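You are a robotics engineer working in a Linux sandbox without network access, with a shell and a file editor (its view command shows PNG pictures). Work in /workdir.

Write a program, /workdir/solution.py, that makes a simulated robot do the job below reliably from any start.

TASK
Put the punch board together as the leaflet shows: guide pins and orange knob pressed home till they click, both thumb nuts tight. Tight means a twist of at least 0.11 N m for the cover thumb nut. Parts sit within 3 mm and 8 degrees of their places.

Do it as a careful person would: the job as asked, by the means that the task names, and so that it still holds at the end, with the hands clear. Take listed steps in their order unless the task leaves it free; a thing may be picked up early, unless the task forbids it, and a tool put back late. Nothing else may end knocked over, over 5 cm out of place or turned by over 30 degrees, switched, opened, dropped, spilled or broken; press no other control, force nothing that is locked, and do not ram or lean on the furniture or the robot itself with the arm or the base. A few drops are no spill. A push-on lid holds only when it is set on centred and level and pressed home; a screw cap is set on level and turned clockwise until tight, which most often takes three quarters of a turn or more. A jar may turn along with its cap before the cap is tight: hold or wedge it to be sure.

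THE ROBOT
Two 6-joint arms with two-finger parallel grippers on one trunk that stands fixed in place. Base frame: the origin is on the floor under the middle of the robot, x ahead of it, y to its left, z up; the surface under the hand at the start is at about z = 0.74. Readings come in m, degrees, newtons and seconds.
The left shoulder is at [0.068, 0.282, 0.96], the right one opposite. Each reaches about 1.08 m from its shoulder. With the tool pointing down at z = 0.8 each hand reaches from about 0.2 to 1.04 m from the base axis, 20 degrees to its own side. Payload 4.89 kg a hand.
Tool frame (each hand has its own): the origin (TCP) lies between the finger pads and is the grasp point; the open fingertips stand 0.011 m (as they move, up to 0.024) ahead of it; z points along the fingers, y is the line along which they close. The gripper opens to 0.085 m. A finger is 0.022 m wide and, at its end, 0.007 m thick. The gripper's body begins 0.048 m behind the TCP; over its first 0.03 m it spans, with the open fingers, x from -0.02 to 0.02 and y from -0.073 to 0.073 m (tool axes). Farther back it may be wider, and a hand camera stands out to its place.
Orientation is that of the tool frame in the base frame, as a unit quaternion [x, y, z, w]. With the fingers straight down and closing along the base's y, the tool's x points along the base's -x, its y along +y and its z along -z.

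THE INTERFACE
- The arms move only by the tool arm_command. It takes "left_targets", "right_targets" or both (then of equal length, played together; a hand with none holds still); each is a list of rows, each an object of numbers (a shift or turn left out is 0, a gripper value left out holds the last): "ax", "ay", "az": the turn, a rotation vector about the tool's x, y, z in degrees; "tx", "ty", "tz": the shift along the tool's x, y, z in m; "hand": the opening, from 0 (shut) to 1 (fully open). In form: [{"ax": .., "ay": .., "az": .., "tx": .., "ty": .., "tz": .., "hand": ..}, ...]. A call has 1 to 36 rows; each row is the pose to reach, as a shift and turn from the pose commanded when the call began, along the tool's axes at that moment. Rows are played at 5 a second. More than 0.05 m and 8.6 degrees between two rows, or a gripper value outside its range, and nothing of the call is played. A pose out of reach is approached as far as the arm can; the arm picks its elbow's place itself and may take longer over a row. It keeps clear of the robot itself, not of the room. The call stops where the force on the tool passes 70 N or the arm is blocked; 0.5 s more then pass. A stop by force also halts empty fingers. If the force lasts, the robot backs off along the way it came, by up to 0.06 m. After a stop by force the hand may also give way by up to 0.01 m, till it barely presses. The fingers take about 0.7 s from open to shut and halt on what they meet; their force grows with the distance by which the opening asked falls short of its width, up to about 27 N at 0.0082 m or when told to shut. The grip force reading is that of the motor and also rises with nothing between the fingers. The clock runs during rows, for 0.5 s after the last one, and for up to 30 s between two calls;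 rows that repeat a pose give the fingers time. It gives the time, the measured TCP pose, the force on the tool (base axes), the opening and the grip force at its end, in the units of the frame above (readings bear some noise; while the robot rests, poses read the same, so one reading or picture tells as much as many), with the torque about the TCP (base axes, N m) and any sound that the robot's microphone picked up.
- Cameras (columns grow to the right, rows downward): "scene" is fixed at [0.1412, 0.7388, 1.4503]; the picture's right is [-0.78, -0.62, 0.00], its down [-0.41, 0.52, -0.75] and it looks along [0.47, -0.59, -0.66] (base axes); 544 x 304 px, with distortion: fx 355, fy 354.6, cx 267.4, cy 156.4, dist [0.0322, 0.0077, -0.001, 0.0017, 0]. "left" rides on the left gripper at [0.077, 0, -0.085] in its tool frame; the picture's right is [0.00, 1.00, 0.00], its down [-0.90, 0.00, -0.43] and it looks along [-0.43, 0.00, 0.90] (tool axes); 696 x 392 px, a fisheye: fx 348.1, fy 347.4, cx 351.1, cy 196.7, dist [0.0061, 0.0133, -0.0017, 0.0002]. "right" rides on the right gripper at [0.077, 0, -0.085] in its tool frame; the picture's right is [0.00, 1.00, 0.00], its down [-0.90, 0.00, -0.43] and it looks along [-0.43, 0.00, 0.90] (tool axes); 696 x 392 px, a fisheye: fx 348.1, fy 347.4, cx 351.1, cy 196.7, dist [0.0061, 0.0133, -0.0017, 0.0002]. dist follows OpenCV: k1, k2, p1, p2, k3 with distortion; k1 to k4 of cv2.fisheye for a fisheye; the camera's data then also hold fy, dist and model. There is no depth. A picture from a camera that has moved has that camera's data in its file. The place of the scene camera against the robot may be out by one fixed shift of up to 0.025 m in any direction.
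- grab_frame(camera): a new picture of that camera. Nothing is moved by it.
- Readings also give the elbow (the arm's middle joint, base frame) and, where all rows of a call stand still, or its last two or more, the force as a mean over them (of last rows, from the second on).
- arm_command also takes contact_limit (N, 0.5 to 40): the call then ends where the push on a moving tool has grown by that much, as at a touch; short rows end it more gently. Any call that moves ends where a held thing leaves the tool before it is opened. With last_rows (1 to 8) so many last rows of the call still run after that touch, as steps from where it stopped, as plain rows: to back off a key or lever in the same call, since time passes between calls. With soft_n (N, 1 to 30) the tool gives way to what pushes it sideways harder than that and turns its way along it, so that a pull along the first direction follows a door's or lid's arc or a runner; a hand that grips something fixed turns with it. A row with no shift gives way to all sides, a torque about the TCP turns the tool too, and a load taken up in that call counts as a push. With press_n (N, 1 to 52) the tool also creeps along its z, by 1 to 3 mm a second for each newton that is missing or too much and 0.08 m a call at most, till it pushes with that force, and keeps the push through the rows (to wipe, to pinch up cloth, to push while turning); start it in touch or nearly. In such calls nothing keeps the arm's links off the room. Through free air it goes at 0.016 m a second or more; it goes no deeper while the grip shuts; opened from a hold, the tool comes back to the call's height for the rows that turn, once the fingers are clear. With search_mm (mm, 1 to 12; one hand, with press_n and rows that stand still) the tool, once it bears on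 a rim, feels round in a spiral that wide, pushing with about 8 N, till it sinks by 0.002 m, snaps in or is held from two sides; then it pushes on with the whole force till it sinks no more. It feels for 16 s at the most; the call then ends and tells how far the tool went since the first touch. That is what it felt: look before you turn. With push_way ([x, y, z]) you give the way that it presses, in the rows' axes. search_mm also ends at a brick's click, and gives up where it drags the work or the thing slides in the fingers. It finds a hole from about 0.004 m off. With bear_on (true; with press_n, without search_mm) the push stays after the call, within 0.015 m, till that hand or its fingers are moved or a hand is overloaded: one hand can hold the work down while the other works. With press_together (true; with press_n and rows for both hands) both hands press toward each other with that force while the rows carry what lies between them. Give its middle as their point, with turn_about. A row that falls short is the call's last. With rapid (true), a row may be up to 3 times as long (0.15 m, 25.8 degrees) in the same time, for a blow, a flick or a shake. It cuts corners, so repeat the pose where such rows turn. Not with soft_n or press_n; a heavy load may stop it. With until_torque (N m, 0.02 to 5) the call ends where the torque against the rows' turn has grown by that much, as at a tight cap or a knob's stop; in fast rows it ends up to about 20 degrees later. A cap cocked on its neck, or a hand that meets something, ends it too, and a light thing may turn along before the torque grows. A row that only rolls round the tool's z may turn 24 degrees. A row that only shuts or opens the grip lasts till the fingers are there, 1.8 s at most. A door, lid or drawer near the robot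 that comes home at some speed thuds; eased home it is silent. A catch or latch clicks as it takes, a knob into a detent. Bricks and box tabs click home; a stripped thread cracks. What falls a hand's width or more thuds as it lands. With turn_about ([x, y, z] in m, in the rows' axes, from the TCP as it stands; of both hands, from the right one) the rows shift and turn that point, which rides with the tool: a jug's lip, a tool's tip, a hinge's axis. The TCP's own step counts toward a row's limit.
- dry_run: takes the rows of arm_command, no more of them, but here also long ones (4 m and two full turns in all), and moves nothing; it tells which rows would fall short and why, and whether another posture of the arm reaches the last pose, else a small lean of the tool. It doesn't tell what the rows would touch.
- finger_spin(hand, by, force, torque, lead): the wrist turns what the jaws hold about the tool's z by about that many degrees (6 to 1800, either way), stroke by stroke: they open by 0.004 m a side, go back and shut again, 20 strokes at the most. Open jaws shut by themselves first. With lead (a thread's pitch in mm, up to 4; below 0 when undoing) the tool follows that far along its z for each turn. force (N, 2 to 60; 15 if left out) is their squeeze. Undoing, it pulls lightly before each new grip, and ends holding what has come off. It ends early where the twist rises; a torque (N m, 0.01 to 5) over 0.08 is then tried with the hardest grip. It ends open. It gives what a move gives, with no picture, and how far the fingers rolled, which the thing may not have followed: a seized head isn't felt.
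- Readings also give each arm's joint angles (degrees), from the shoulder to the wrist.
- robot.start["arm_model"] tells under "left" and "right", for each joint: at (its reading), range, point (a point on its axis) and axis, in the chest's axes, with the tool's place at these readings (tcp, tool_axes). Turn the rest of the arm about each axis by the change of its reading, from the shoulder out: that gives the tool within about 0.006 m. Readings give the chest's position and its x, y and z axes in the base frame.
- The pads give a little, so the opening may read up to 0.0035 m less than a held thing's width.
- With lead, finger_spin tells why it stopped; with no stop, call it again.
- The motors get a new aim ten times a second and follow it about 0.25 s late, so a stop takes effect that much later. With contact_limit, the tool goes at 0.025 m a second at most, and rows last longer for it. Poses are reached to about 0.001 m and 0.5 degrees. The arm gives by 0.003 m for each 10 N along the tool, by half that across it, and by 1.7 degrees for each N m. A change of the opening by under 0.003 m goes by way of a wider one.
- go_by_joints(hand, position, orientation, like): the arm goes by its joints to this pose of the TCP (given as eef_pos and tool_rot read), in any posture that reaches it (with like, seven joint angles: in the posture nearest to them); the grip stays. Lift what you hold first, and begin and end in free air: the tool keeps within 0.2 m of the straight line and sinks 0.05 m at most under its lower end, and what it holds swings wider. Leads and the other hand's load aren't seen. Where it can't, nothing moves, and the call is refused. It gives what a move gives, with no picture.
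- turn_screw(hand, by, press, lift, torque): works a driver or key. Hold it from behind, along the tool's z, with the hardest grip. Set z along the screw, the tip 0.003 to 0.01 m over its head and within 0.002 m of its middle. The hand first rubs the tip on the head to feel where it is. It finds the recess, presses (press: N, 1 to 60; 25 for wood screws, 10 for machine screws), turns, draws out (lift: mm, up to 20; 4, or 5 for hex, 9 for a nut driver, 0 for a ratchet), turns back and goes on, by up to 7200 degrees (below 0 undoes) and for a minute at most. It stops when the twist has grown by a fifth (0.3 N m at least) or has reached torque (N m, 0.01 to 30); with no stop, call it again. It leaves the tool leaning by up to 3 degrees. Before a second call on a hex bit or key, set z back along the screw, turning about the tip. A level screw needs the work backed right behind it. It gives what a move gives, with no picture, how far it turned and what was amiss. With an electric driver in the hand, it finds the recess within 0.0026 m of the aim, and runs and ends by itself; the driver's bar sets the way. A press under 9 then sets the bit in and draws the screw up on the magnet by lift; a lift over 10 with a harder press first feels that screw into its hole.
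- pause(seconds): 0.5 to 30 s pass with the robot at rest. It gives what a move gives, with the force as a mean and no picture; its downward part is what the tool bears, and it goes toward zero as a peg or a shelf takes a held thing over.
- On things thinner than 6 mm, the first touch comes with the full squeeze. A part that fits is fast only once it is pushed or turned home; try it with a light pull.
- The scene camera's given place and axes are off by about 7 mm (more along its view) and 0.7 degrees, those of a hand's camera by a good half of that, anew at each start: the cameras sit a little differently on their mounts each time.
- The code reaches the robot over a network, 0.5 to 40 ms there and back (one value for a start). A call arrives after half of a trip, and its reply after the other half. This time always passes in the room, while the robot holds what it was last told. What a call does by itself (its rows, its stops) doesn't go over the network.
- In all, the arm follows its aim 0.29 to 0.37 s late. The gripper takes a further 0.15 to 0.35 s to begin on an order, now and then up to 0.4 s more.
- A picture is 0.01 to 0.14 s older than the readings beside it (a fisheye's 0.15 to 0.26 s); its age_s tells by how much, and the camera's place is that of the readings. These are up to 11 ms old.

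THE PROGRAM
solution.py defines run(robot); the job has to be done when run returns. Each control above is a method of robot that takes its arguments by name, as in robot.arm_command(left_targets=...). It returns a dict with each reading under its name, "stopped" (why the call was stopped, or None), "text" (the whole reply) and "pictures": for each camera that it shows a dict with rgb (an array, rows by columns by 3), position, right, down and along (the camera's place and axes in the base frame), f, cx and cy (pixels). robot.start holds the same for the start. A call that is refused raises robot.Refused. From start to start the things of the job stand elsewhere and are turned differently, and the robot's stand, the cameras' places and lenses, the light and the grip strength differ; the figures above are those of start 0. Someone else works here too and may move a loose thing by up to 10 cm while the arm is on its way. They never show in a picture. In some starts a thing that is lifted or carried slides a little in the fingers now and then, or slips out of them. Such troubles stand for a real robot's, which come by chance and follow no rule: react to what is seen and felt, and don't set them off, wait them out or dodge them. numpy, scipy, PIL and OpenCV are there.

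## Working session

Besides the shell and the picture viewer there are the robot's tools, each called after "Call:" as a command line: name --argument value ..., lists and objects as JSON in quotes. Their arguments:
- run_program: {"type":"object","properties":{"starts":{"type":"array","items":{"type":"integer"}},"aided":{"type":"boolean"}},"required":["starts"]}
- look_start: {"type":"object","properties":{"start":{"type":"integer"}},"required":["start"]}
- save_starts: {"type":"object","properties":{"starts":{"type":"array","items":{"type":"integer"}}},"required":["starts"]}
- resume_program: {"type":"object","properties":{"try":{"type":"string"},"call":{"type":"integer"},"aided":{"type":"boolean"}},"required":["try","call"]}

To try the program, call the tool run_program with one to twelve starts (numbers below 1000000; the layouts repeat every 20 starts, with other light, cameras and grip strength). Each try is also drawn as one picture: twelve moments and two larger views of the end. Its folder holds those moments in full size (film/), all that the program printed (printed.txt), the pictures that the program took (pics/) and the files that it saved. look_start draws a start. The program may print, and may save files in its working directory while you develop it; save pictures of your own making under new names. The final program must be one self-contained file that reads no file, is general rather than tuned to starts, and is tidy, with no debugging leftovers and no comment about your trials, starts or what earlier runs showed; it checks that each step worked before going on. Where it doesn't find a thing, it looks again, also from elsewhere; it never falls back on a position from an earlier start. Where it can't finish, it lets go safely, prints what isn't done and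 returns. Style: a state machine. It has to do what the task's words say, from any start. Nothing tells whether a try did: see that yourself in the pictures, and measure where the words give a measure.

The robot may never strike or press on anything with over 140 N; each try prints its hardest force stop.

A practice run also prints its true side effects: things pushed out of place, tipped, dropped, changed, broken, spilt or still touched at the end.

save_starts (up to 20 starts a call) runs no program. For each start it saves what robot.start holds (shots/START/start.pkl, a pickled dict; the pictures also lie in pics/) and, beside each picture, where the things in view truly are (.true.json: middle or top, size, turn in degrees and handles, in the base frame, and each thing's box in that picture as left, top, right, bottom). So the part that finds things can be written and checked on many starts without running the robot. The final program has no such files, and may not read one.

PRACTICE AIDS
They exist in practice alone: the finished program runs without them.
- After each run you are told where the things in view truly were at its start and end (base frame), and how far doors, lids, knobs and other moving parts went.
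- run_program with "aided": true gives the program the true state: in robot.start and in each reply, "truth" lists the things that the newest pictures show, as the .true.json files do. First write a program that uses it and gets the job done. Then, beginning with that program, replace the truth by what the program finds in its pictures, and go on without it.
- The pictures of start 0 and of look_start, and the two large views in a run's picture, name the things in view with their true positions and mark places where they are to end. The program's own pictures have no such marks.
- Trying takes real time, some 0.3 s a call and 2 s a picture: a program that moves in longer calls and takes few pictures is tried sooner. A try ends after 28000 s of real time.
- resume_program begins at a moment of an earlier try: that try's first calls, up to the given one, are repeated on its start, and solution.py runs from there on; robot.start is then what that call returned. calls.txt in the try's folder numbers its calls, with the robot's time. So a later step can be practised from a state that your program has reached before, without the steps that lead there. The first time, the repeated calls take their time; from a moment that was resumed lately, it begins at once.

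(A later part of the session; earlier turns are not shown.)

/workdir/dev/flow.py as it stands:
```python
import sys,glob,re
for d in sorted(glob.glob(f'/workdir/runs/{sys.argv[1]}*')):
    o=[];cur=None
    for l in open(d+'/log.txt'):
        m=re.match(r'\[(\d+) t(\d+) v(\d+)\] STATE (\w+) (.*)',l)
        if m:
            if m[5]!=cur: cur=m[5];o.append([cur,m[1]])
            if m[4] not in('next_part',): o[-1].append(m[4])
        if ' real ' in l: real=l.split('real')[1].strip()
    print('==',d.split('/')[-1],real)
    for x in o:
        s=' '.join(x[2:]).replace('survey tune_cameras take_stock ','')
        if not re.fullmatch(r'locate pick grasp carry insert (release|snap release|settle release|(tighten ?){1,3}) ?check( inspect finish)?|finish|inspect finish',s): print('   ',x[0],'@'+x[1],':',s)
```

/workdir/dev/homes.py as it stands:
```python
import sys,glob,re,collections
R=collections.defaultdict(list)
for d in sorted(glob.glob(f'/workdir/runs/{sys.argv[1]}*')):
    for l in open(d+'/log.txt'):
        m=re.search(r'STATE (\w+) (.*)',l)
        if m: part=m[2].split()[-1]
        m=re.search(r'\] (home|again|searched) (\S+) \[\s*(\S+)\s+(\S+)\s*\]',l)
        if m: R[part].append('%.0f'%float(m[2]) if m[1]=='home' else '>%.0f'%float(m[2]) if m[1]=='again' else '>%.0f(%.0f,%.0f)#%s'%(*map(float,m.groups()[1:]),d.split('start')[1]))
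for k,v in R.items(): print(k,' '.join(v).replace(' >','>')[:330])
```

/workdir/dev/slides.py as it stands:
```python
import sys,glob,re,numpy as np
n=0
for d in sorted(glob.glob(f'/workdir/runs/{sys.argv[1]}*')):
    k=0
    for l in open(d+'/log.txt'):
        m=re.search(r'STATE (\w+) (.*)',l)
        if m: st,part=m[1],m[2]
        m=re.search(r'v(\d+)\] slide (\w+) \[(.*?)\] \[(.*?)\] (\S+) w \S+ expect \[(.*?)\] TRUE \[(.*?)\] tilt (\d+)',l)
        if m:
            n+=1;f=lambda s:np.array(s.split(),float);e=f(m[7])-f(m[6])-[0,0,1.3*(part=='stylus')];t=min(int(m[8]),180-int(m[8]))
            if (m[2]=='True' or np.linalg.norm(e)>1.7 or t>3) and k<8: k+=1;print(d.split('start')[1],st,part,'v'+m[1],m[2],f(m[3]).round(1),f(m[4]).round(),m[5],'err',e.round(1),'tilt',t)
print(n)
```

Call:
run_program --starts '[63,65,66,67,68,73,74,75,79,97]' --aided true

```text
start 63: the program ran to its end; ended at 1420 s after 543 calls; force stops 0; side effects: none; picture: runs/016_start63/film.png
truly, at the start (base frame, m): punch board base middle [0.775, 0.12, 0.772], turned -90.0 degrees; die block middle [0.621, 0.303, 0.753], turned -79.0 degrees; coil spring middle [0.673, 0.275, 0.747], turned -54.0 degrees; inch fence middle [0.698, 0.424, 0.751], turned -11.0 degrees; coil spring middle [0.626, 0.233, 0.747], turned 14.0 degrees; centimetre fence middle [0.795, 0.314, 0.751], turned 53.0 degrees; notch punch middle [0.643, -0.365, 0.751], turned 39.0 degrees; head cover middle [0.852, -0.129, 0.761], turned -145.0 degrees; brown scoring stylus middle [0.82, -0.261, 0.8], turned -88.0 degrees; guide pin middle [0.675, 0.52, 0.765], turned -90.0 degrees; guide pin middle [0.675, 0.47, 0.765], turned -90.0 degrees; cover thumb nut middle [0.987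, -0.16, 0.747], turned 120.0 degrees; cover thumb nut middle [0.615, -0.118, 0.753], turned 74.0 degrees; orange push knob middle [0.92, -0.26, 0.753], turned -85.0 degrees; first punch parts board middle [0.745, 0.425, 0.749], turned -90.0 degrees; second punch parts board middle [0.732, -0.169, 0.754], turned -88.0 degrees
truly, at the end (base frame, m): punch board base middle [0.57, 0.159, 0.771], turned -100.0 degrees; die block middle [0.615, 0.152, 0.752], turned -100.0 degrees; inch fence middle [0.638, 0.227, 0.755], turned -99.0 degrees; centimetre fence middle [0.612, 0.073, 0.755], turned -100.0 degrees; head cover middle [0.614, 0.152, 0.777], turned -100.0 degrees; brown scoring stylus middle [0.634, 0.035, 0.804], turned -56.0 degrees; cover thumb nut middle [0.633, 0.199, 0.801], turned 114.0 degrees; cover thumb nut middle [0.616, 0.101, 0.801], turned 123.0 degrees; orange push knob middle [0.608, 0.153, 0.796], turned -13.0 degrees; first punch parts board middle [0.745, 0.425, 0.749], turned -90.0 degrees
The punch board is put together.

start 65: the program ran to its end; ended at 1247 s after 450 calls; force stops 0; side effects: none; picture: runs/016_start65/film.png
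truly, at the start (base frame, m): punch board base middle [0.667, 0.072, 0.772], turned -17.0 degrees; die block middle [0.67, 0.487, 0.753], turned -165.0 degrees; coil spring middle [0.551, 0.26, 0.747], turned 126.0 degrees; inch fence middle [0.521, 0.353, 0.745], turned 69.0 degrees; coil spring middle [0.865, 0.346, 0.747], turned 47.0 degrees; centimetre fence middle [0.856, 0.255, 0.745], turned -97.0 degrees; notch punch middle [0.75, -0.422, 0.751], turned 90.0 degrees; head cover middle [0.864, -0.236, 0.76], turned 158.0 degrees; brown scoring stylus middle [0.78, -0.33, 0.8], turned -90.0 degrees; guide pin middle [0.625, 0.47, 0.765], turned -90.0 degrees; guide pin middle [0.625, 0.42, 0.765], turned -90.0 degrees; cover thumb nut middle [0.838, -0.103, 0.747], turned 1.0 degrees; cover thumb nut middle [0.712, -0.35, 0.753], turned 1.0 degrees; orange push knob middle [0.529, -0.105, 0.753], turned 47.0 degrees; second punch parts board middle [0.695, -0.235, 0.754], turned -90.0 degrees; first punch parts board middle [0.695, 0.375, 0.749], turned -90.0 degrees
truly, at the end (base frame, m): punch board base middle [0.666, 0.073, 0.772], turned -17.0 degrees; die block middle [0.679, 0.116, 0.752], turned -17.0 degrees; inch fence middle [0.607, 0.148, 0.755], turned -17.0 degrees; centimetre fence middle [0.757, 0.103, 0.755], turned -17.0 degrees; head cover middle [0.679, 0.116, 0.777], turned -17.0 degrees; brown scoring stylus middle [0.797, 0.121, 0.804], turned -63.0 degrees; cover thumb nut middle [0.634, 0.14, 0.801], turned 5.0 degrees; cover thumb nut middle [0.73, 0.112, 0.801], turned 75.0 degrees; orange push knob middle [0.677, 0.11, 0.796], turned 72.0 degrees; first punch parts board middle [0.695, 0.375, 0.749], turned -90.0 degrees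; second punch parts board middle [0.695, -0.235, 0.754], turned -90.0 degrees
The punch board is put together.

start 66: the program ran to its end; ended at 1348 s after 499 calls; force stops 1, the hardest at 70 N; side effects: none; picture: runs/016_start66/film.png
truly, at the start (base frame, m): punch board base middle [0.772, 0.066, 0.772], turned 109.0 degrees; die block middle [0.618, 0.4, 0.747], turned -129.0 degrees; coil spring middle [0.795, 0.449, 0.753], turned 73.0 degrees; inch fence middle [0.656, 0.515, 0.745], turned 8.0 degrees; coil spring middle [0.874, 0.552, 0.747], turned 84.0 degrees; centimetre fence middle [0.845, 0.341, 0.751], turned 92.0 degrees; notch punch middle [0.934, -0.008, 0.751], turned 48.0 degrees; head cover middle [0.896, -0.138, 0.761], turned 174.0 degrees; brown scoring stylus middle [0.88, -0.33, 0.8], turned -90.0 degrees; guide pin middle [0.733, 0.468, 0.765], turned -91.0 degrees; guide pin middle [0.731, 0.418, 0.765], turned -91.0 degrees; cover thumb nut middle [0.804, -0.125, 0.753], turned 75.0 degrees; cover thumb nut middle [0.932, -0.279, 0.747], turned -119.0 degrees; orange push knob middle [0.765, -0.424, 0.753], turned -140.0 degrees; second punch parts board middle [0.795, -0.235, 0.754], turned -90.0 degrees; first punch parts board middle [0.8, 0.371, 0.749], turned -91.0 degrees
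truly, at the end (base frame, m): punch board base middle [0.771, 0.067, 0.772], turned 109.0 degrees; die block middle [0.73, 0.052, 0.752], turned 109.0 degrees; inch fence middle [0.745, -0.026, 0.755], turned 109.0 degrees; centimetre fence middle [0.694, 0.122, 0.755], turned 109.0 degrees; head cover middle [0.73, 0.052, 0.777], turned 109.0 degrees; brown scoring stylus middle [0.656, 0.145, 0.804], turned -64.0 degrees; cover thumb nut middle [0.703, 0.096, 0.801], turned 84.0 degrees; cover thumb nut middle [0.736, 0.001, 0.801], turned -145.0 degrees; orange push knob middle [0.736, 0.054, 0.796], turned -88.0 degrees
The punch board is put together.

start 67: the program ran to its end; ended at 367 s after 172 calls; force stops 0; side effects: none; picture: runs/016_start67/film.png
truly, at the start (base frame, m): punch board base middle [0.736, 0.038, 0.772], turned -85.0 degrees; die block middle [0.783, 0.544, 0.747], turned 90.0 degrees; coil spring middle [0.605, 0.026, 0.747], turned 127.0 degrees; inch fence middle [0.732, 0.349, 0.751], turned 127.0 degrees; coil spring middle [0.752, 0.443, 0.753], turned 59.0 degrees; centimetre fence middle [0.557, 0.252, 0.749], turned -129.0 degrees; notch punch middle [0.557, 0.081, 0.751], turned 165.0 degrees; head cover middle [0.71, -0.217, 0.763], turned -111.0 degrees; brown scoring stylus middle [0.769, -0.369, 0.8], turned -93.0 degrees; guide pin middle [0.625, 0.42, 0.765], turned -90.0 degrees; guide pin middle [0.625, 0.37, 0.765], turned -90.0 degrees; cover thumb nut middle [0.556, -0.087, 0.747], turned 176.0 degrees; cover thumb nut middle [0.565, -0.187, 0.75], turned 64.0 degrees; orange push knob middle [0.527, -0.369, 0.753], turned 175.0 degrees; first punch parts board middle [0.695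, 0.325, 0.749], turned -90.0 degrees; second punch parts board middle [0.688, -0.27, 0.754], turned -93.0 degrees
truly, at the end (base frame, m): punch board base middle [0.736, 0.038, 0.772], turned -85.0 degrees; die block middle [0.779, 0.042, 0.752], turned -84.0 degrees; coil spring middle [0.605, 0.026, 0.747], turned 127.0 degrees; inch fence middle [0.732, 0.349, 0.751], turned 127.0 degrees; coil spring middle [0.752, 0.443, 0.753], turned 59.0 degrees; centimetre fence middle [0.557, 0.252, 0.749], turned -129.0 degrees; notch punch middle [0.557, 0.081, 0.751], turned 165.0 degrees; head cover middle [0.71, -0.217, 0.763], turned -111.0 degrees; brown scoring stylus middle [0.769, -0.369, 0.8], turned -93.0 degrees; guide pin middle [0.659, 0.173, 0.743], turned 65.0 degrees; cover thumb nut middle [0.556, -0.087, 0.747], turned 176.0 degrees; cover thumb nut middle [0.565, -0.187, 0.75], turned 64.0 degrees; orange push knob middle [0.527, -0.369, 0.753], turned 175.0 degrees; first punch parts board middle [0.695, 0.325, 0.749], turned -90.0 degrees; second punch parts board middle [0.688, -0.27, 0.754], turned -93.0 degrees
The left guide pin slipped out of the hand.
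Not done: left guide pin, right guide pin, left spring, right spring, notch punch, inch fence, centimetre fence, head cover, left thumb nut, right thumb nut, orange knob, stylus (left guide pin: 'pick' didn't lead on).

start 68: the program ran to its end; ended at 1514 s after 573 calls; force stops 0; side effects: none; picture: runs/016_start68/film.png
truly, at the start (base frame, m): punch board base middle [0.775, 0.008, 0.772], turned 179.0 degrees; die block middle [0.682, 0.16, 0.747], turned 5.0 degrees; coil spring middle [0.643, 0.344, 0.747], turned -98.0 degrees; inch fence middle [0.947, 0.269, 0.749], turned -45.0 degrees; coil spring middle [0.786, 0.196, 0.746], turned -10.0 degrees; centimetre fence middle [0.808, 0.38, 0.751], turned -117.0 degrees; notch punch middle [0.616, -0.412, 0.751], turned 102.0 degrees; head cover middle [0.866, -0.19, 0.763], turned 41.0 degrees; brown scoring stylus middle [0.88, -0.38, 0.8], turned -90.0 degrees; guide pin middle [0.737, 0.434, 0.765], turned -91.0 degrees; guide pin middle [0.736, 0.384, 0.765], turned -91.0 degrees; cover thumb nut middle [0.944, -0.292, 0.747], turned 30.0 degrees; cover thumb nut middle [0.861, -0.472, 0.747], turned 116.0 degrees; orange push knob middle [0.874, -0.308, 0.759], turned -11.0 degrees; second punch parts board middle [0.795, -0.285, 0.754], turned -90.0 degrees; first punch parts board middle [0.806, 0.338, 0.749], turned -91.0 degrees
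truly, at the end (base frame, m): punch board base middle [0.775, 0.008, 0.772], turned 179.0 degrees; die block middle [0.774, -0.035, 0.752], turned 179.0 degrees; inch fence middle [0.853, -0.048, 0.755], turned 179.0 degrees; centimetre fence middle [0.696, -0.045, 0.755], turned 179.0 degrees; notch punch middle [0.775, -0.037, 0.773], turned 178.0 degrees; head cover middle [0.775, -0.036, 0.777], turned 179.0 degrees; brown scoring stylus middle [0.662, -0.073, 0.804], turned -61.0 degrees; guide pin middle [0.761, -0.046, 0.769], turned -119.0 degrees; guide pin middle [0.787, -0.046, 0.769], turned -129.0 degrees; cover thumb nut middle [0.724, -0.046, 0.801], turned -27.0 degrees; cover thumb nut middle [0.824, -0.048, 0.801], turned 138.0 degrees; orange push knob middle [0.775, -0.029, 0.796], turned 25.0 degrees
solution.py:1838: UserWarning: Gimbal lock detected. Setting third angle to zero since it is not possible to uniquely determine all angles.
  s='[%d t%.0f v%d] '%(_ST['n'],_ST['t'],len(_VIEWS))+' '.join(ps(x) if getattr(x,'shape',0)==(4,4) else '%.2f'%x if isinstance(x,(float,np.floating)) else str(x) for x in a)
The punch board is put together.

start 73: the program ran to its end; ended at 1446 s after 529 calls; force stops 0; side effects: none; picture: runs/016_start73/film.png
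truly, at the start (base frame, m): punch board base middle [0.835, 0.021, 0.772], turned -90.0 degrees; die block middle [0.643, 0.452, 0.751], turned -126.0 degrees; coil spring middle [0.953, 0.337, 0.747], turned -62.0 degrees; inch fence middle [0.642, 0.308, 0.749], turned 166.0 degrees; coil spring middle [0.874, 0.294, 0.753], turned -74.0 degrees; centimetre fence middle [0.783, 0.281, 0.751], turned 110.0 degrees; notch punch middle [0.682, -0.097, 0.751], turned 13.0 degrees; head cover middle [0.805, -0.239, 0.763], turned -118.0 degrees; brown scoring stylus middle [0.884, -0.385, 0.8], turned -86.0 degrees; guide pin middle [0.72, 0.434, 0.765], turned -86.0 degrees; guide pin middle [0.723, 0.384, 0.765], turned -86.0 degrees; cover thumb nut middle [0.97, -0.11, 0.747], turned -48.0 degrees; cover thumb nut middle [1.01, -0.227, 0.747], turned -33.0 degrees; orange push knob middle [0.675, -0.425, 0.757], turned 15.0 degrees; first punch parts board middle [0.796, 0.344, 0.749], turned -86.0 degrees; second punch parts board middle [0.793, -0.297, 0.754], turned -86.0 degrees
truly, at the end (base frame, m): punch board base middle [0.819, 0.015, 0.772], turned -90.0 degrees; die block middle [0.864, 0.015, 0.752], turned -90.0 degrees; inch fence middle [0.875, 0.093, 0.755], turned -90.0 degrees; centimetre fence middle [0.875, -0.063, 0.755], turned -90.0 degrees; head cover middle [0.863, 0.014, 0.777], turned -90.0 degrees; brown scoring stylus middle [0.903, -0.098, 0.804], turned -65.0 degrees; cover thumb nut middle [0.874, 0.065, 0.801], turned -69.0 degrees; cover thumb nut middle [0.874, -0.035, 0.801], turned -15.0 degrees; orange push knob middle [0.858, 0.014, 0.796], turned -83.0 degrees
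The left thumb nut slipped out of the hand.
The punch board is put together.

start 74: the program ran to its end; ended at 1313 s after 461 calls; force stops 0; side effects: none; picture: runs/016_start74/film.png
truly, at the start (base frame, m): punch board base middle [0.718, -0.07, 0.772], turned 103.0 degrees; die block middle [0.855, 0.154, 0.753], turned -101.0 degrees; coil spring middle [0.584, 0.267, 0.747], turned 152.0 degrees; inch fence middle [0.765, 0.159, 0.751], turned 86.0 degrees; coil spring middle [0.574, 0.183, 0.747], turned 136.0 degrees; centimetre fence middle [0.933, 0.326, 0.745], turned 92.0 degrees; notch punch middle [0.887, -0.043, 0.751], turned 34.0 degrees; head cover middle [0.766, -0.419, 0.763], turned -177.0 degrees; brown scoring stylus middle [0.83, -0.48, 0.8], turned -90.0 degrees; guide pin middle [0.675, 0.32, 0.765], turned -90.0 degrees; guide pin middle [0.675, 0.27, 0.765], turned -90.0 degrees; cover thumb nut middle [0.628, -0.315, 0.753], turned -17.0 degrees; cover thumb nut middle [0.776, -0.246, 0.748], turned 24.0 degrees; orange push knob middle [0.648, -0.582, 0.753], turned 94.0 degrees; first punch parts board middle [0.745, 0.225, 0.749], turned -90.0 degrees; second punch parts board middle [0.745, -0.385, 0.754], turned -90.0 degrees
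truly, at the end (base frame, m): punch board base middle [0.717, -0.069, 0.772], turned 103.0 degrees; die block middle [0.674, -0.08, 0.752], turned 103.0 degrees; coil spring middle [0.66, -0.069, 0.767], turned 47.0 degrees; inch fence middle [0.681, -0.158, 0.755], turned 103.0 degrees; centimetre fence middle [0.646, -0.006, 0.755], turned 103.0 degrees; notch punch middle [0.672, -0.079, 0.773], turned 103.0 degrees; head cover middle [0.674, -0.078, 0.777], turned 103.0 degrees; brown scoring stylus middle [0.611, 0.021, 0.804], turned -56.0 degrees; guide pin middle [0.661, -0.069, 0.769], turned -155.0 degrees; guide pin middle [0.667, -0.095, 0.769], turned -132.0 degrees; cover thumb nut middle [0.675, -0.131, 0.801], turned -23.0 degrees; cover thumb nut middle [0.652, -0.033, 0.801], turned 13.0 degrees; orange push knob middle [0.681, -0.077, 0.796], turned 133.0 degrees; second punch parts board middle [0.745, -0.385, 0.754], turned -90.0 degrees
The punch board is put together.

start 75: the program ran to its end; ended at 1305 s after 465 calls; force stops 0; side effects: none; picture: runs/016_start75/film.png
truly, at the start (base frame, m): punch board base middle [0.781, 0.13, 0.772], turned -170.0 degrees; die block middle [0.869, 0.431, 0.754], turned -73.0 degrees; coil spring middle [0.978, 0.515, 0.747], turned 78.0 degrees; inch fence middle [0.845, 0.616, 0.745], turned -44.0 degrees; coil spring middle [0.608, 0.039, 0.747], turned -16.0 degrees; centimetre fence middle [0.569, 0.423, 0.745], turned 114.0 degrees; notch punch middle [0.74, -0.344, 0.751], turned 14.0 degrees; head cover middle [0.848, -0.183, 0.761], turned -35.0 degrees; brown scoring stylus middle [0.83, -0.28, 0.8], turned -90.0 degrees; guide pin middle [0.681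, 0.46, 0.765], turned -90.0 degrees; cover thumb nut middle [0.627, -0.038, 0.747], turned -103.0 degrees; cover thumb nut middle [0.628, -0.173, 0.753], turned 50.0 degrees; orange push knob middle [0.918, -0.06, 0.753], turned -75.0 degrees; second punch parts board middle [0.745, -0.185, 0.754], turned -90.0 degrees; first punch parts board middle [0.75, 0.415, 0.749], turned -90.0 degrees
truly, at the end (base frame, m): punch board base middle [0.781, 0.13, 0.772], turned -170.0 degrees; die block middle [0.789, 0.086, 0.752], turned -170.0 degrees; inch fence middle [0.868, 0.088, 0.755], turned -170.0 degrees; centimetre fence middle [0.713, 0.063, 0.755], turned -171.0 degrees; head cover middle [0.79, 0.086, 0.777], turned -171.0 degrees; brown scoring stylus middle [0.685, 0.029, 0.804], turned -57.0 degrees; cover thumb nut middle [0.84, 0.084, 0.801], turned -23.0 degrees; cover thumb nut middle [0.741, 0.067, 0.801], turned 64.0 degrees; orange push knob middle [0.788, 0.092, 0.796], turned -90.0 degrees; first punch parts board middle [0.751, 0.415, 0.749], turned -90.0 degrees
The punch board is put together.

start 79: the program ran to its end; ended at 1220 s after 429 calls; force stops 0; side effects: none; picture: runs/016_start79/film.png
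truly, at the start (base frame, m): punch board base middle [0.763, -0.027, 0.772], turned -109.0 degrees; die block middle [0.91, 0.386, 0.747], turned -92.0 degrees; coil spring middle [0.62, 0.47, 0.747], turned 91.0 degrees; inch fence middle [0.659, 0.266, 0.751], turned -164.0 degrees; coil spring middle [0.837, 0.414, 0.747], turned -113.0 degrees; centimetre fence middle [0.874, 0.289, 0.75], turned 175.0 degrees; notch punch middle [0.693, -0.328, 0.757], turned 104.0 degrees; head cover middle [0.803, -0.344, 0.763], turned -127.0 degrees; brown scoring stylus middle [0.83, -0.43, 0.8], turned -90.0 degrees; guide pin middle [0.675, 0.37, 0.765], turned -90.0 degrees; guide pin middle [0.675, 0.32, 0.765], turned -90.0 degrees; cover thumb nut middle [0.576, -0.248, 0.747], turned 25.0 degrees; cover thumb nut middle [0.595, -0.51, 0.747], turned -110.0 degrees; orange push knob middle [0.974, -0.401, 0.753], turned -21.0 degrees; second punch parts board middle [0.745, -0.335, 0.754], turned -90.0 degrees; first punch parts board middle [0.745, 0.275, 0.749], turned -90.0 degrees
truly, at the end (base frame, m): punch board base middle [0.764, -0.026, 0.772], turned -109.0 degrees; die block middle [0.805, -0.041, 0.752], turned -109.0 degrees; inch fence middle [0.841, 0.03, 0.755], turned -109.0 degrees; centimetre fence middle [0.786, -0.127, 0.755], turned 71.0 degrees; notch punch middle [0.807, -0.041, 0.773], turned -109.0 degrees; head cover middle [0.805, -0.041, 0.777], turned -109.0 degrees; brown scoring stylus middle [0.805, -0.159, 0.804], turned -77.0 degrees; guide pin middle [0.811, -0.057, 0.769], turned 164.0 degrees; guide pin middle [0.82, -0.032, 0.769], turned -119.0 degrees; cover thumb nut middle [0.799, -0.091, 0.801], turned -147.0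 degrees; cover thumb nut middle [0.832, 0.003, 0.801], turned -133.0 degrees; orange push knob middle [0.799, -0.039, 0.796], turned 22.0 degrees; second punch parts board middle [0.745, -0.335, 0.754], turned -90.0 degrees; first punch parts board middle [0.745, 0.274, 0.749], turned -90.0 degrees
The punch board is put together.

start 97: the program ran to its end; ended at 1419 s after 506 calls; force stops 0; side effects: none; picture: runs/016_start97/film.png
truly, at the start (base frame, m): punch board base middle [0.883, -0.024, 0.772], turned 40.0 degrees; die block middle [0.704, 0.369, 0.751], turned 99.0 degrees; coil spring middle [0.679, 0.008, 0.747], turned -88.0 degrees; inch fence middle [1.041, 0.375, 0.745], turned -154.0 degrees; coil spring middle [0.743, 0.282, 0.753], turned 119.0 degrees; centimetre fence middle [0.816, 0.486, 0.745], turned 55.0 degrees; notch punch middle [0.651, -0.442, 0.751], turned 69.0 degrees; head cover middle [0.973, -0.252, 0.761], turned 145.0 degrees; brown scoring stylus middle [0.933, -0.431, 0.8], turned -92.0 degrees; guide pin middle [0.775, 0.37, 0.765], turned -90.0 degrees; guide pin middle [0.775, 0.32, 0.765], turned -90.0 degrees; cover thumb nut middle [0.952, -0.398, 0.753], turned 141.0 degrees; cover thumb nut middle [0.889, -0.463, 0.753], turned 27.0 degrees; orange push knob middle [0.68, -0.33, 0.753], turned -44.0 degrees; second punch parts board middle [0.85, -0.334, 0.754], turned -92.0 degrees; first punch parts board middle [0.845, 0.275, 0.749], turned -90.0 degrees
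truly, at the end (base frame, m): punch board base middle [0.883, -0.023, 0.772], turned 40.0 degrees; die block middle [0.854, 0.011, 0.752], turned 40.0 degrees; inch fence middle [0.788, -0.032, 0.755], turned 41.0 degrees; centimetre fence middle [0.907, 0.07, 0.755], turned 40.0 degrees; head cover middle [0.855, 0.01, 0.777], turned 40.0 degrees; brown scoring stylus middle [0.914, 0.112, 0.804], turned -53.0 degrees; cover thumb nut middle [0.885, 0.051, 0.801], turned -73.0 degrees; cover thumb nut middle [0.809, -0.014, 0.801], turned 55.0 degrees; orange push knob middle [0.858, 0.006, 0.796], turned 1.0 degrees
The punch board is put together.
```

```bash
cd /workdir; python3 dev/flow.py 016 | cut -c1-330; python3 dev/homes.py 016; python3 dev/slides.py 016 | grep -v "stylus.*True"; echo; sed -n '/STATE locate centim/,/STATE locate head/p' runs/016_start79/log.txt | grep -v "route\|STATE" | cut -c1-200; grep "found centi\|final" runs/016_start79/log.txt
```

```text
== 016_start63 2263.83 cpu 176.44
    head cover @286 : locate pick grasp carry carry carry carry carry carry carry carry carry carry carry carry carry carry put_aside lay_down locate pick grasp carry carry insert settle release check
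    left thumb nut @386 : locate pick grasp lay_down locate pick grasp carry insert tighten tighten tighten check
    orange knob @463 : locate pick grasp carry insert snap release check push check
== 016_start65 1908.50 cpu 153.26
    centimetre fence @254 : locate search locate pick grasp carry insert release check
== 016_start66 2012.40 cpu 159.24
    notch punch @204 : locate pick grasp locate search locate pick grasp carry insert release check
    orange knob @393 : locate pick grasp carry insert snap release check search check push check
== 016_start67 727.83 cpu 117.48
    left guide pin @96 : locate pick grasp carry recover search locate pick locate pick locate pick locate pick locate pick locate pick locate pick locate pick locate pick locate pick locate pick locate pick give_up finish
== 016_start68 2257.17 cpu 244.89
    right spring @177 : locate survey take_stock survey take_stock locate pick locate search locate pick grasp lay_down locate pick grasp carry insert release check
    inch fence @360 : locate pick grasp lay_down locate pick grasp carry insert release check
== 016_start73 2174.37 cpu 159.06
    centimetre fence @263 : locate pick locate search locate pick grasp carry insert release check
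    left thumb nut @343 : locate pick grasp lay_down locate pick grasp carry recover search locate pick grasp carry insert tighten tighten tighten check
    right thumb nut @416 : locate pick grasp lay_down locate pick grasp carry insert tighten tighten tighten check
== 016_start74 1939.95 cpu 161.09
    right spring @175 : locate pick locate search locate pick grasp carry insert release check
== 016_start75 1936.98 cpu 146.93
    die block @0 : locate pick locate search locate pick grasp carry insert release check
== 016_start79 1863.51 cpu 133.36
== 016_start97 1995.80 cpu 158.09
    right spring @178 : locate pick locate search locate pick grasp carry insert release check
    head cover @313 : locate pick grasp lay_down locate pick grasp carry insert settle release check
    right thumb nut @390 : locate pick grasp lay_down locate pick grasp carry insert tighten tighten tighten check
block 0 0 0 0 0 1 0 4>1 0 1
pin 7 4 3 4 4 6 7 7 3 6 3 4 6 7 4 7 4 3
spring -0 0 -3 -1 -3 -0 0 6 -2 0 -0 -3 -2 0 0 0 -1 -1
punch 4>2 0 1 1 7>1 1 1 4>1 1
fence -0 2>1 -0 0 0 0 -0 0 0 2>2 -0 -0 0 0 1 0 0 -0
cover 0 0 1 0 -0 0 0 0 0
nut 6 6 6 6 6 8>6 6 6 6 6 6 6 6 6 6 9>7 6 6
knob 1 1 1 1 2 1 1 1 1
stylus 3 0 3 -0 3 5 0 4 -0
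63 insert centimetre fence v92 True [ 0.2 -0.   1.2] [0. 0. 0.] 0.82 err [ 0.7  0.1 -2. ] tilt 0
63 carry head cover v101 False [ 2.4 -0.   5.8] [ 1. 13. -0.] 0.25 err [  0.2  -3.5 -18.4] tilt 2
63 carry head cover v102 False [ 2.5 -0.2  5.8] [ 1. 13. -0.] 0.24 err [ -0.   -3.5 -18.8] tilt 2
63 carry head cover v103 False [2.4 0.1 5.8] [ 0. 13. -0.] 0.25 err [ -0.3  -3.  -19.1] tilt 2
63 carry head cover v104 False [ 2.4 -0.1  5.8] [ 0. 13.  0.] 0.23 err [ -0.   -2.6 -18.7] tilt 2
63 carry head cover v105 False [ 2.6 -0.2  5.4] [ 1. 13. -0.] 0.24 err [ -0.   -3.1 -19.1] tilt 2
63 carry head cover v106 False [2.2 0.1 9.3] [ -0. -14.  -0.] 0.23 err [ -0.   -3.2 -18.9] tilt 2
63 carry head cover v107 False [ 2.4 -0.2  5.9] [ 0. 13. -0.] 0.23 err [  0.1  -3.  -18.3] tilt 2
65 carry left spring v59 True [-0.  0.  2.] [-0.  0. -0.] 0.64 err [ 0.6 -0.1  0.9] tilt 1
66 carry left spring v59 True [-0.   0.1  2.5] [ 0.  0. -0.] 0.64 err [0.5 0.  0.8] tilt 1
68 lay_down right spring v116 False [-0.  -0.   0.5] [ 0. -0.  0.] 0.60 err [ 0.1 -0.2 -0.3] tilt 89
68 carry right spring v122 True [3.3 0.  4.4] [ 0. -0. -0.] 0.60 err [ 0.2 -0.5 -0.3] tilt 2
73 carry die block v41 True [-0.4  0.   3.1] [-0.  0.  0.] 0.78 err [ 0.5  0.1 -3.3] tilt 0
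73 carry notch punch v76 False [-0.2 -0.   1.1] [ 0. -2. -0.] 0.82 err [ 0.9  0.1 -1.6] tilt 3
73 insert notch punch v77 True [-0.2 -0.   1.1] [ 0. -2.  0.] 0.79 err [ 0.1  0.2 -2. ] tilt 3
73 carry centimetre fence v104 True [ 0.3 -0.1 -0.7] [ 0.  2. -0.] 0.86 err [-0.   0.2  0. ] tilt 0
74 carry right spring v80 True [0.  0.2 6. ] [-0. -0. -0.] 0.62 err [-0.4  1.   0.9] tilt 1
75 carry left spring v73 True [ 0.2 -0.2  4. ] [ 0.  0. -0.] 0.63 err [ 0.8 -0.1  0.4] tilt 1
79 carry centimetre fence v91 False [ 0.4  0.  -0.8] [-0.  0. -0.] 0.55 err [-2.8 -8.7  0.2] tilt 0
151

[260 t550 v86]    rec centimetre fence (864.4 289.2 745.8 | -4.8 5.5 -0.5) 0.71 [ 0.39  0.93 -0.3 ] 2.00 0 0
[260 t550 v86]    flat (863.6 289.3 746.0 | -6.1 0.0 -0.0) 0.42 False
[264 t557 v88]    rec centimetre fence (864.3 289.3 746.2 | -4.8 5.6 -0.6) 0.66 [ 0.41  0.96 -0.38] 2.22 0 0
[264 t557 v88]    flat (864.9 290.3 743.0 | -6.4 0.0 -0.0) 0.50 False
[264 t557 v88] located (864.3 289.3 746.2 | -4.8 5.6 -0.6) [864.8  289.33 750.99] False TRUE [875. 289. 750.] tilt 6 z [0.74, 0.76]
[264 t557 v88] plan True 1.74 left hold (3.9 0.0 26.1 | 180.0 4.0 180.0) pick (870.7 289.1 771.8 | 175.3 -1.6 -179.4) put (788.6 -122.5 776.0 | 71.1 4.0 -180.0) 39.60 0
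[267 t564 v89] hover (864.4 289.3 746.1 | -4.9 5.5 -0.6) 0.63 0.09
[268 t567 v89] down (0.9 0.1 -0.8 | -0.3 0.1 0.3) [-1.   0.7  0.2]
[269 t568 v89] gripped 25.90 [ 0.18 -0.08  0.66]
[275 t580 v91] slide False [ 0.39  0.02 -0.83] [-0.03  0.48 -0.  ] 0.55 w 25.90 expect [ 790.75 -119.35  819.83] TRUE [ 788. -128.  820.] tilt 0 z [0.814, 0.825]
[275 t580 v91] base (763.3 -26.7 739.9 | -108.9 0.0 -0.0) 0.80
[278 t592 v91] home 0.47 [-0.23 -0.01] [-0.1 -0.1  0. ]
[285 t604 v93] base (763.1 -26.9 739.9 | -108.8 0.0 -0.0) 0.82
[285 t604 v93]    seat centimetre fence (78.1 54.9 9.9 | 0.1 0.1 0.3) 0.74 [ 0.42 -0.13  0.3 ] False TRUE [ 787. -128.  755.] tilt 0 z [0.75, 0.76]
[71 t120 v34] found centimetre fence (863.4 289.6 746.2 | -4.9 5.6 -0.4) 0.69
[427 t1210 v130]    final inch fence 0.80 [ 0.57 -0.15  0.99]
[427 t1210 v130]    final centimetre fence 0.75 [0.76 0.03 0.22]
[427 t1210 v130]    final head cover 0.60 [0.47 0.3  0.18]
[427 t1210 v130]    final stylus 0.73 [0.99 0.76 0.31]
```

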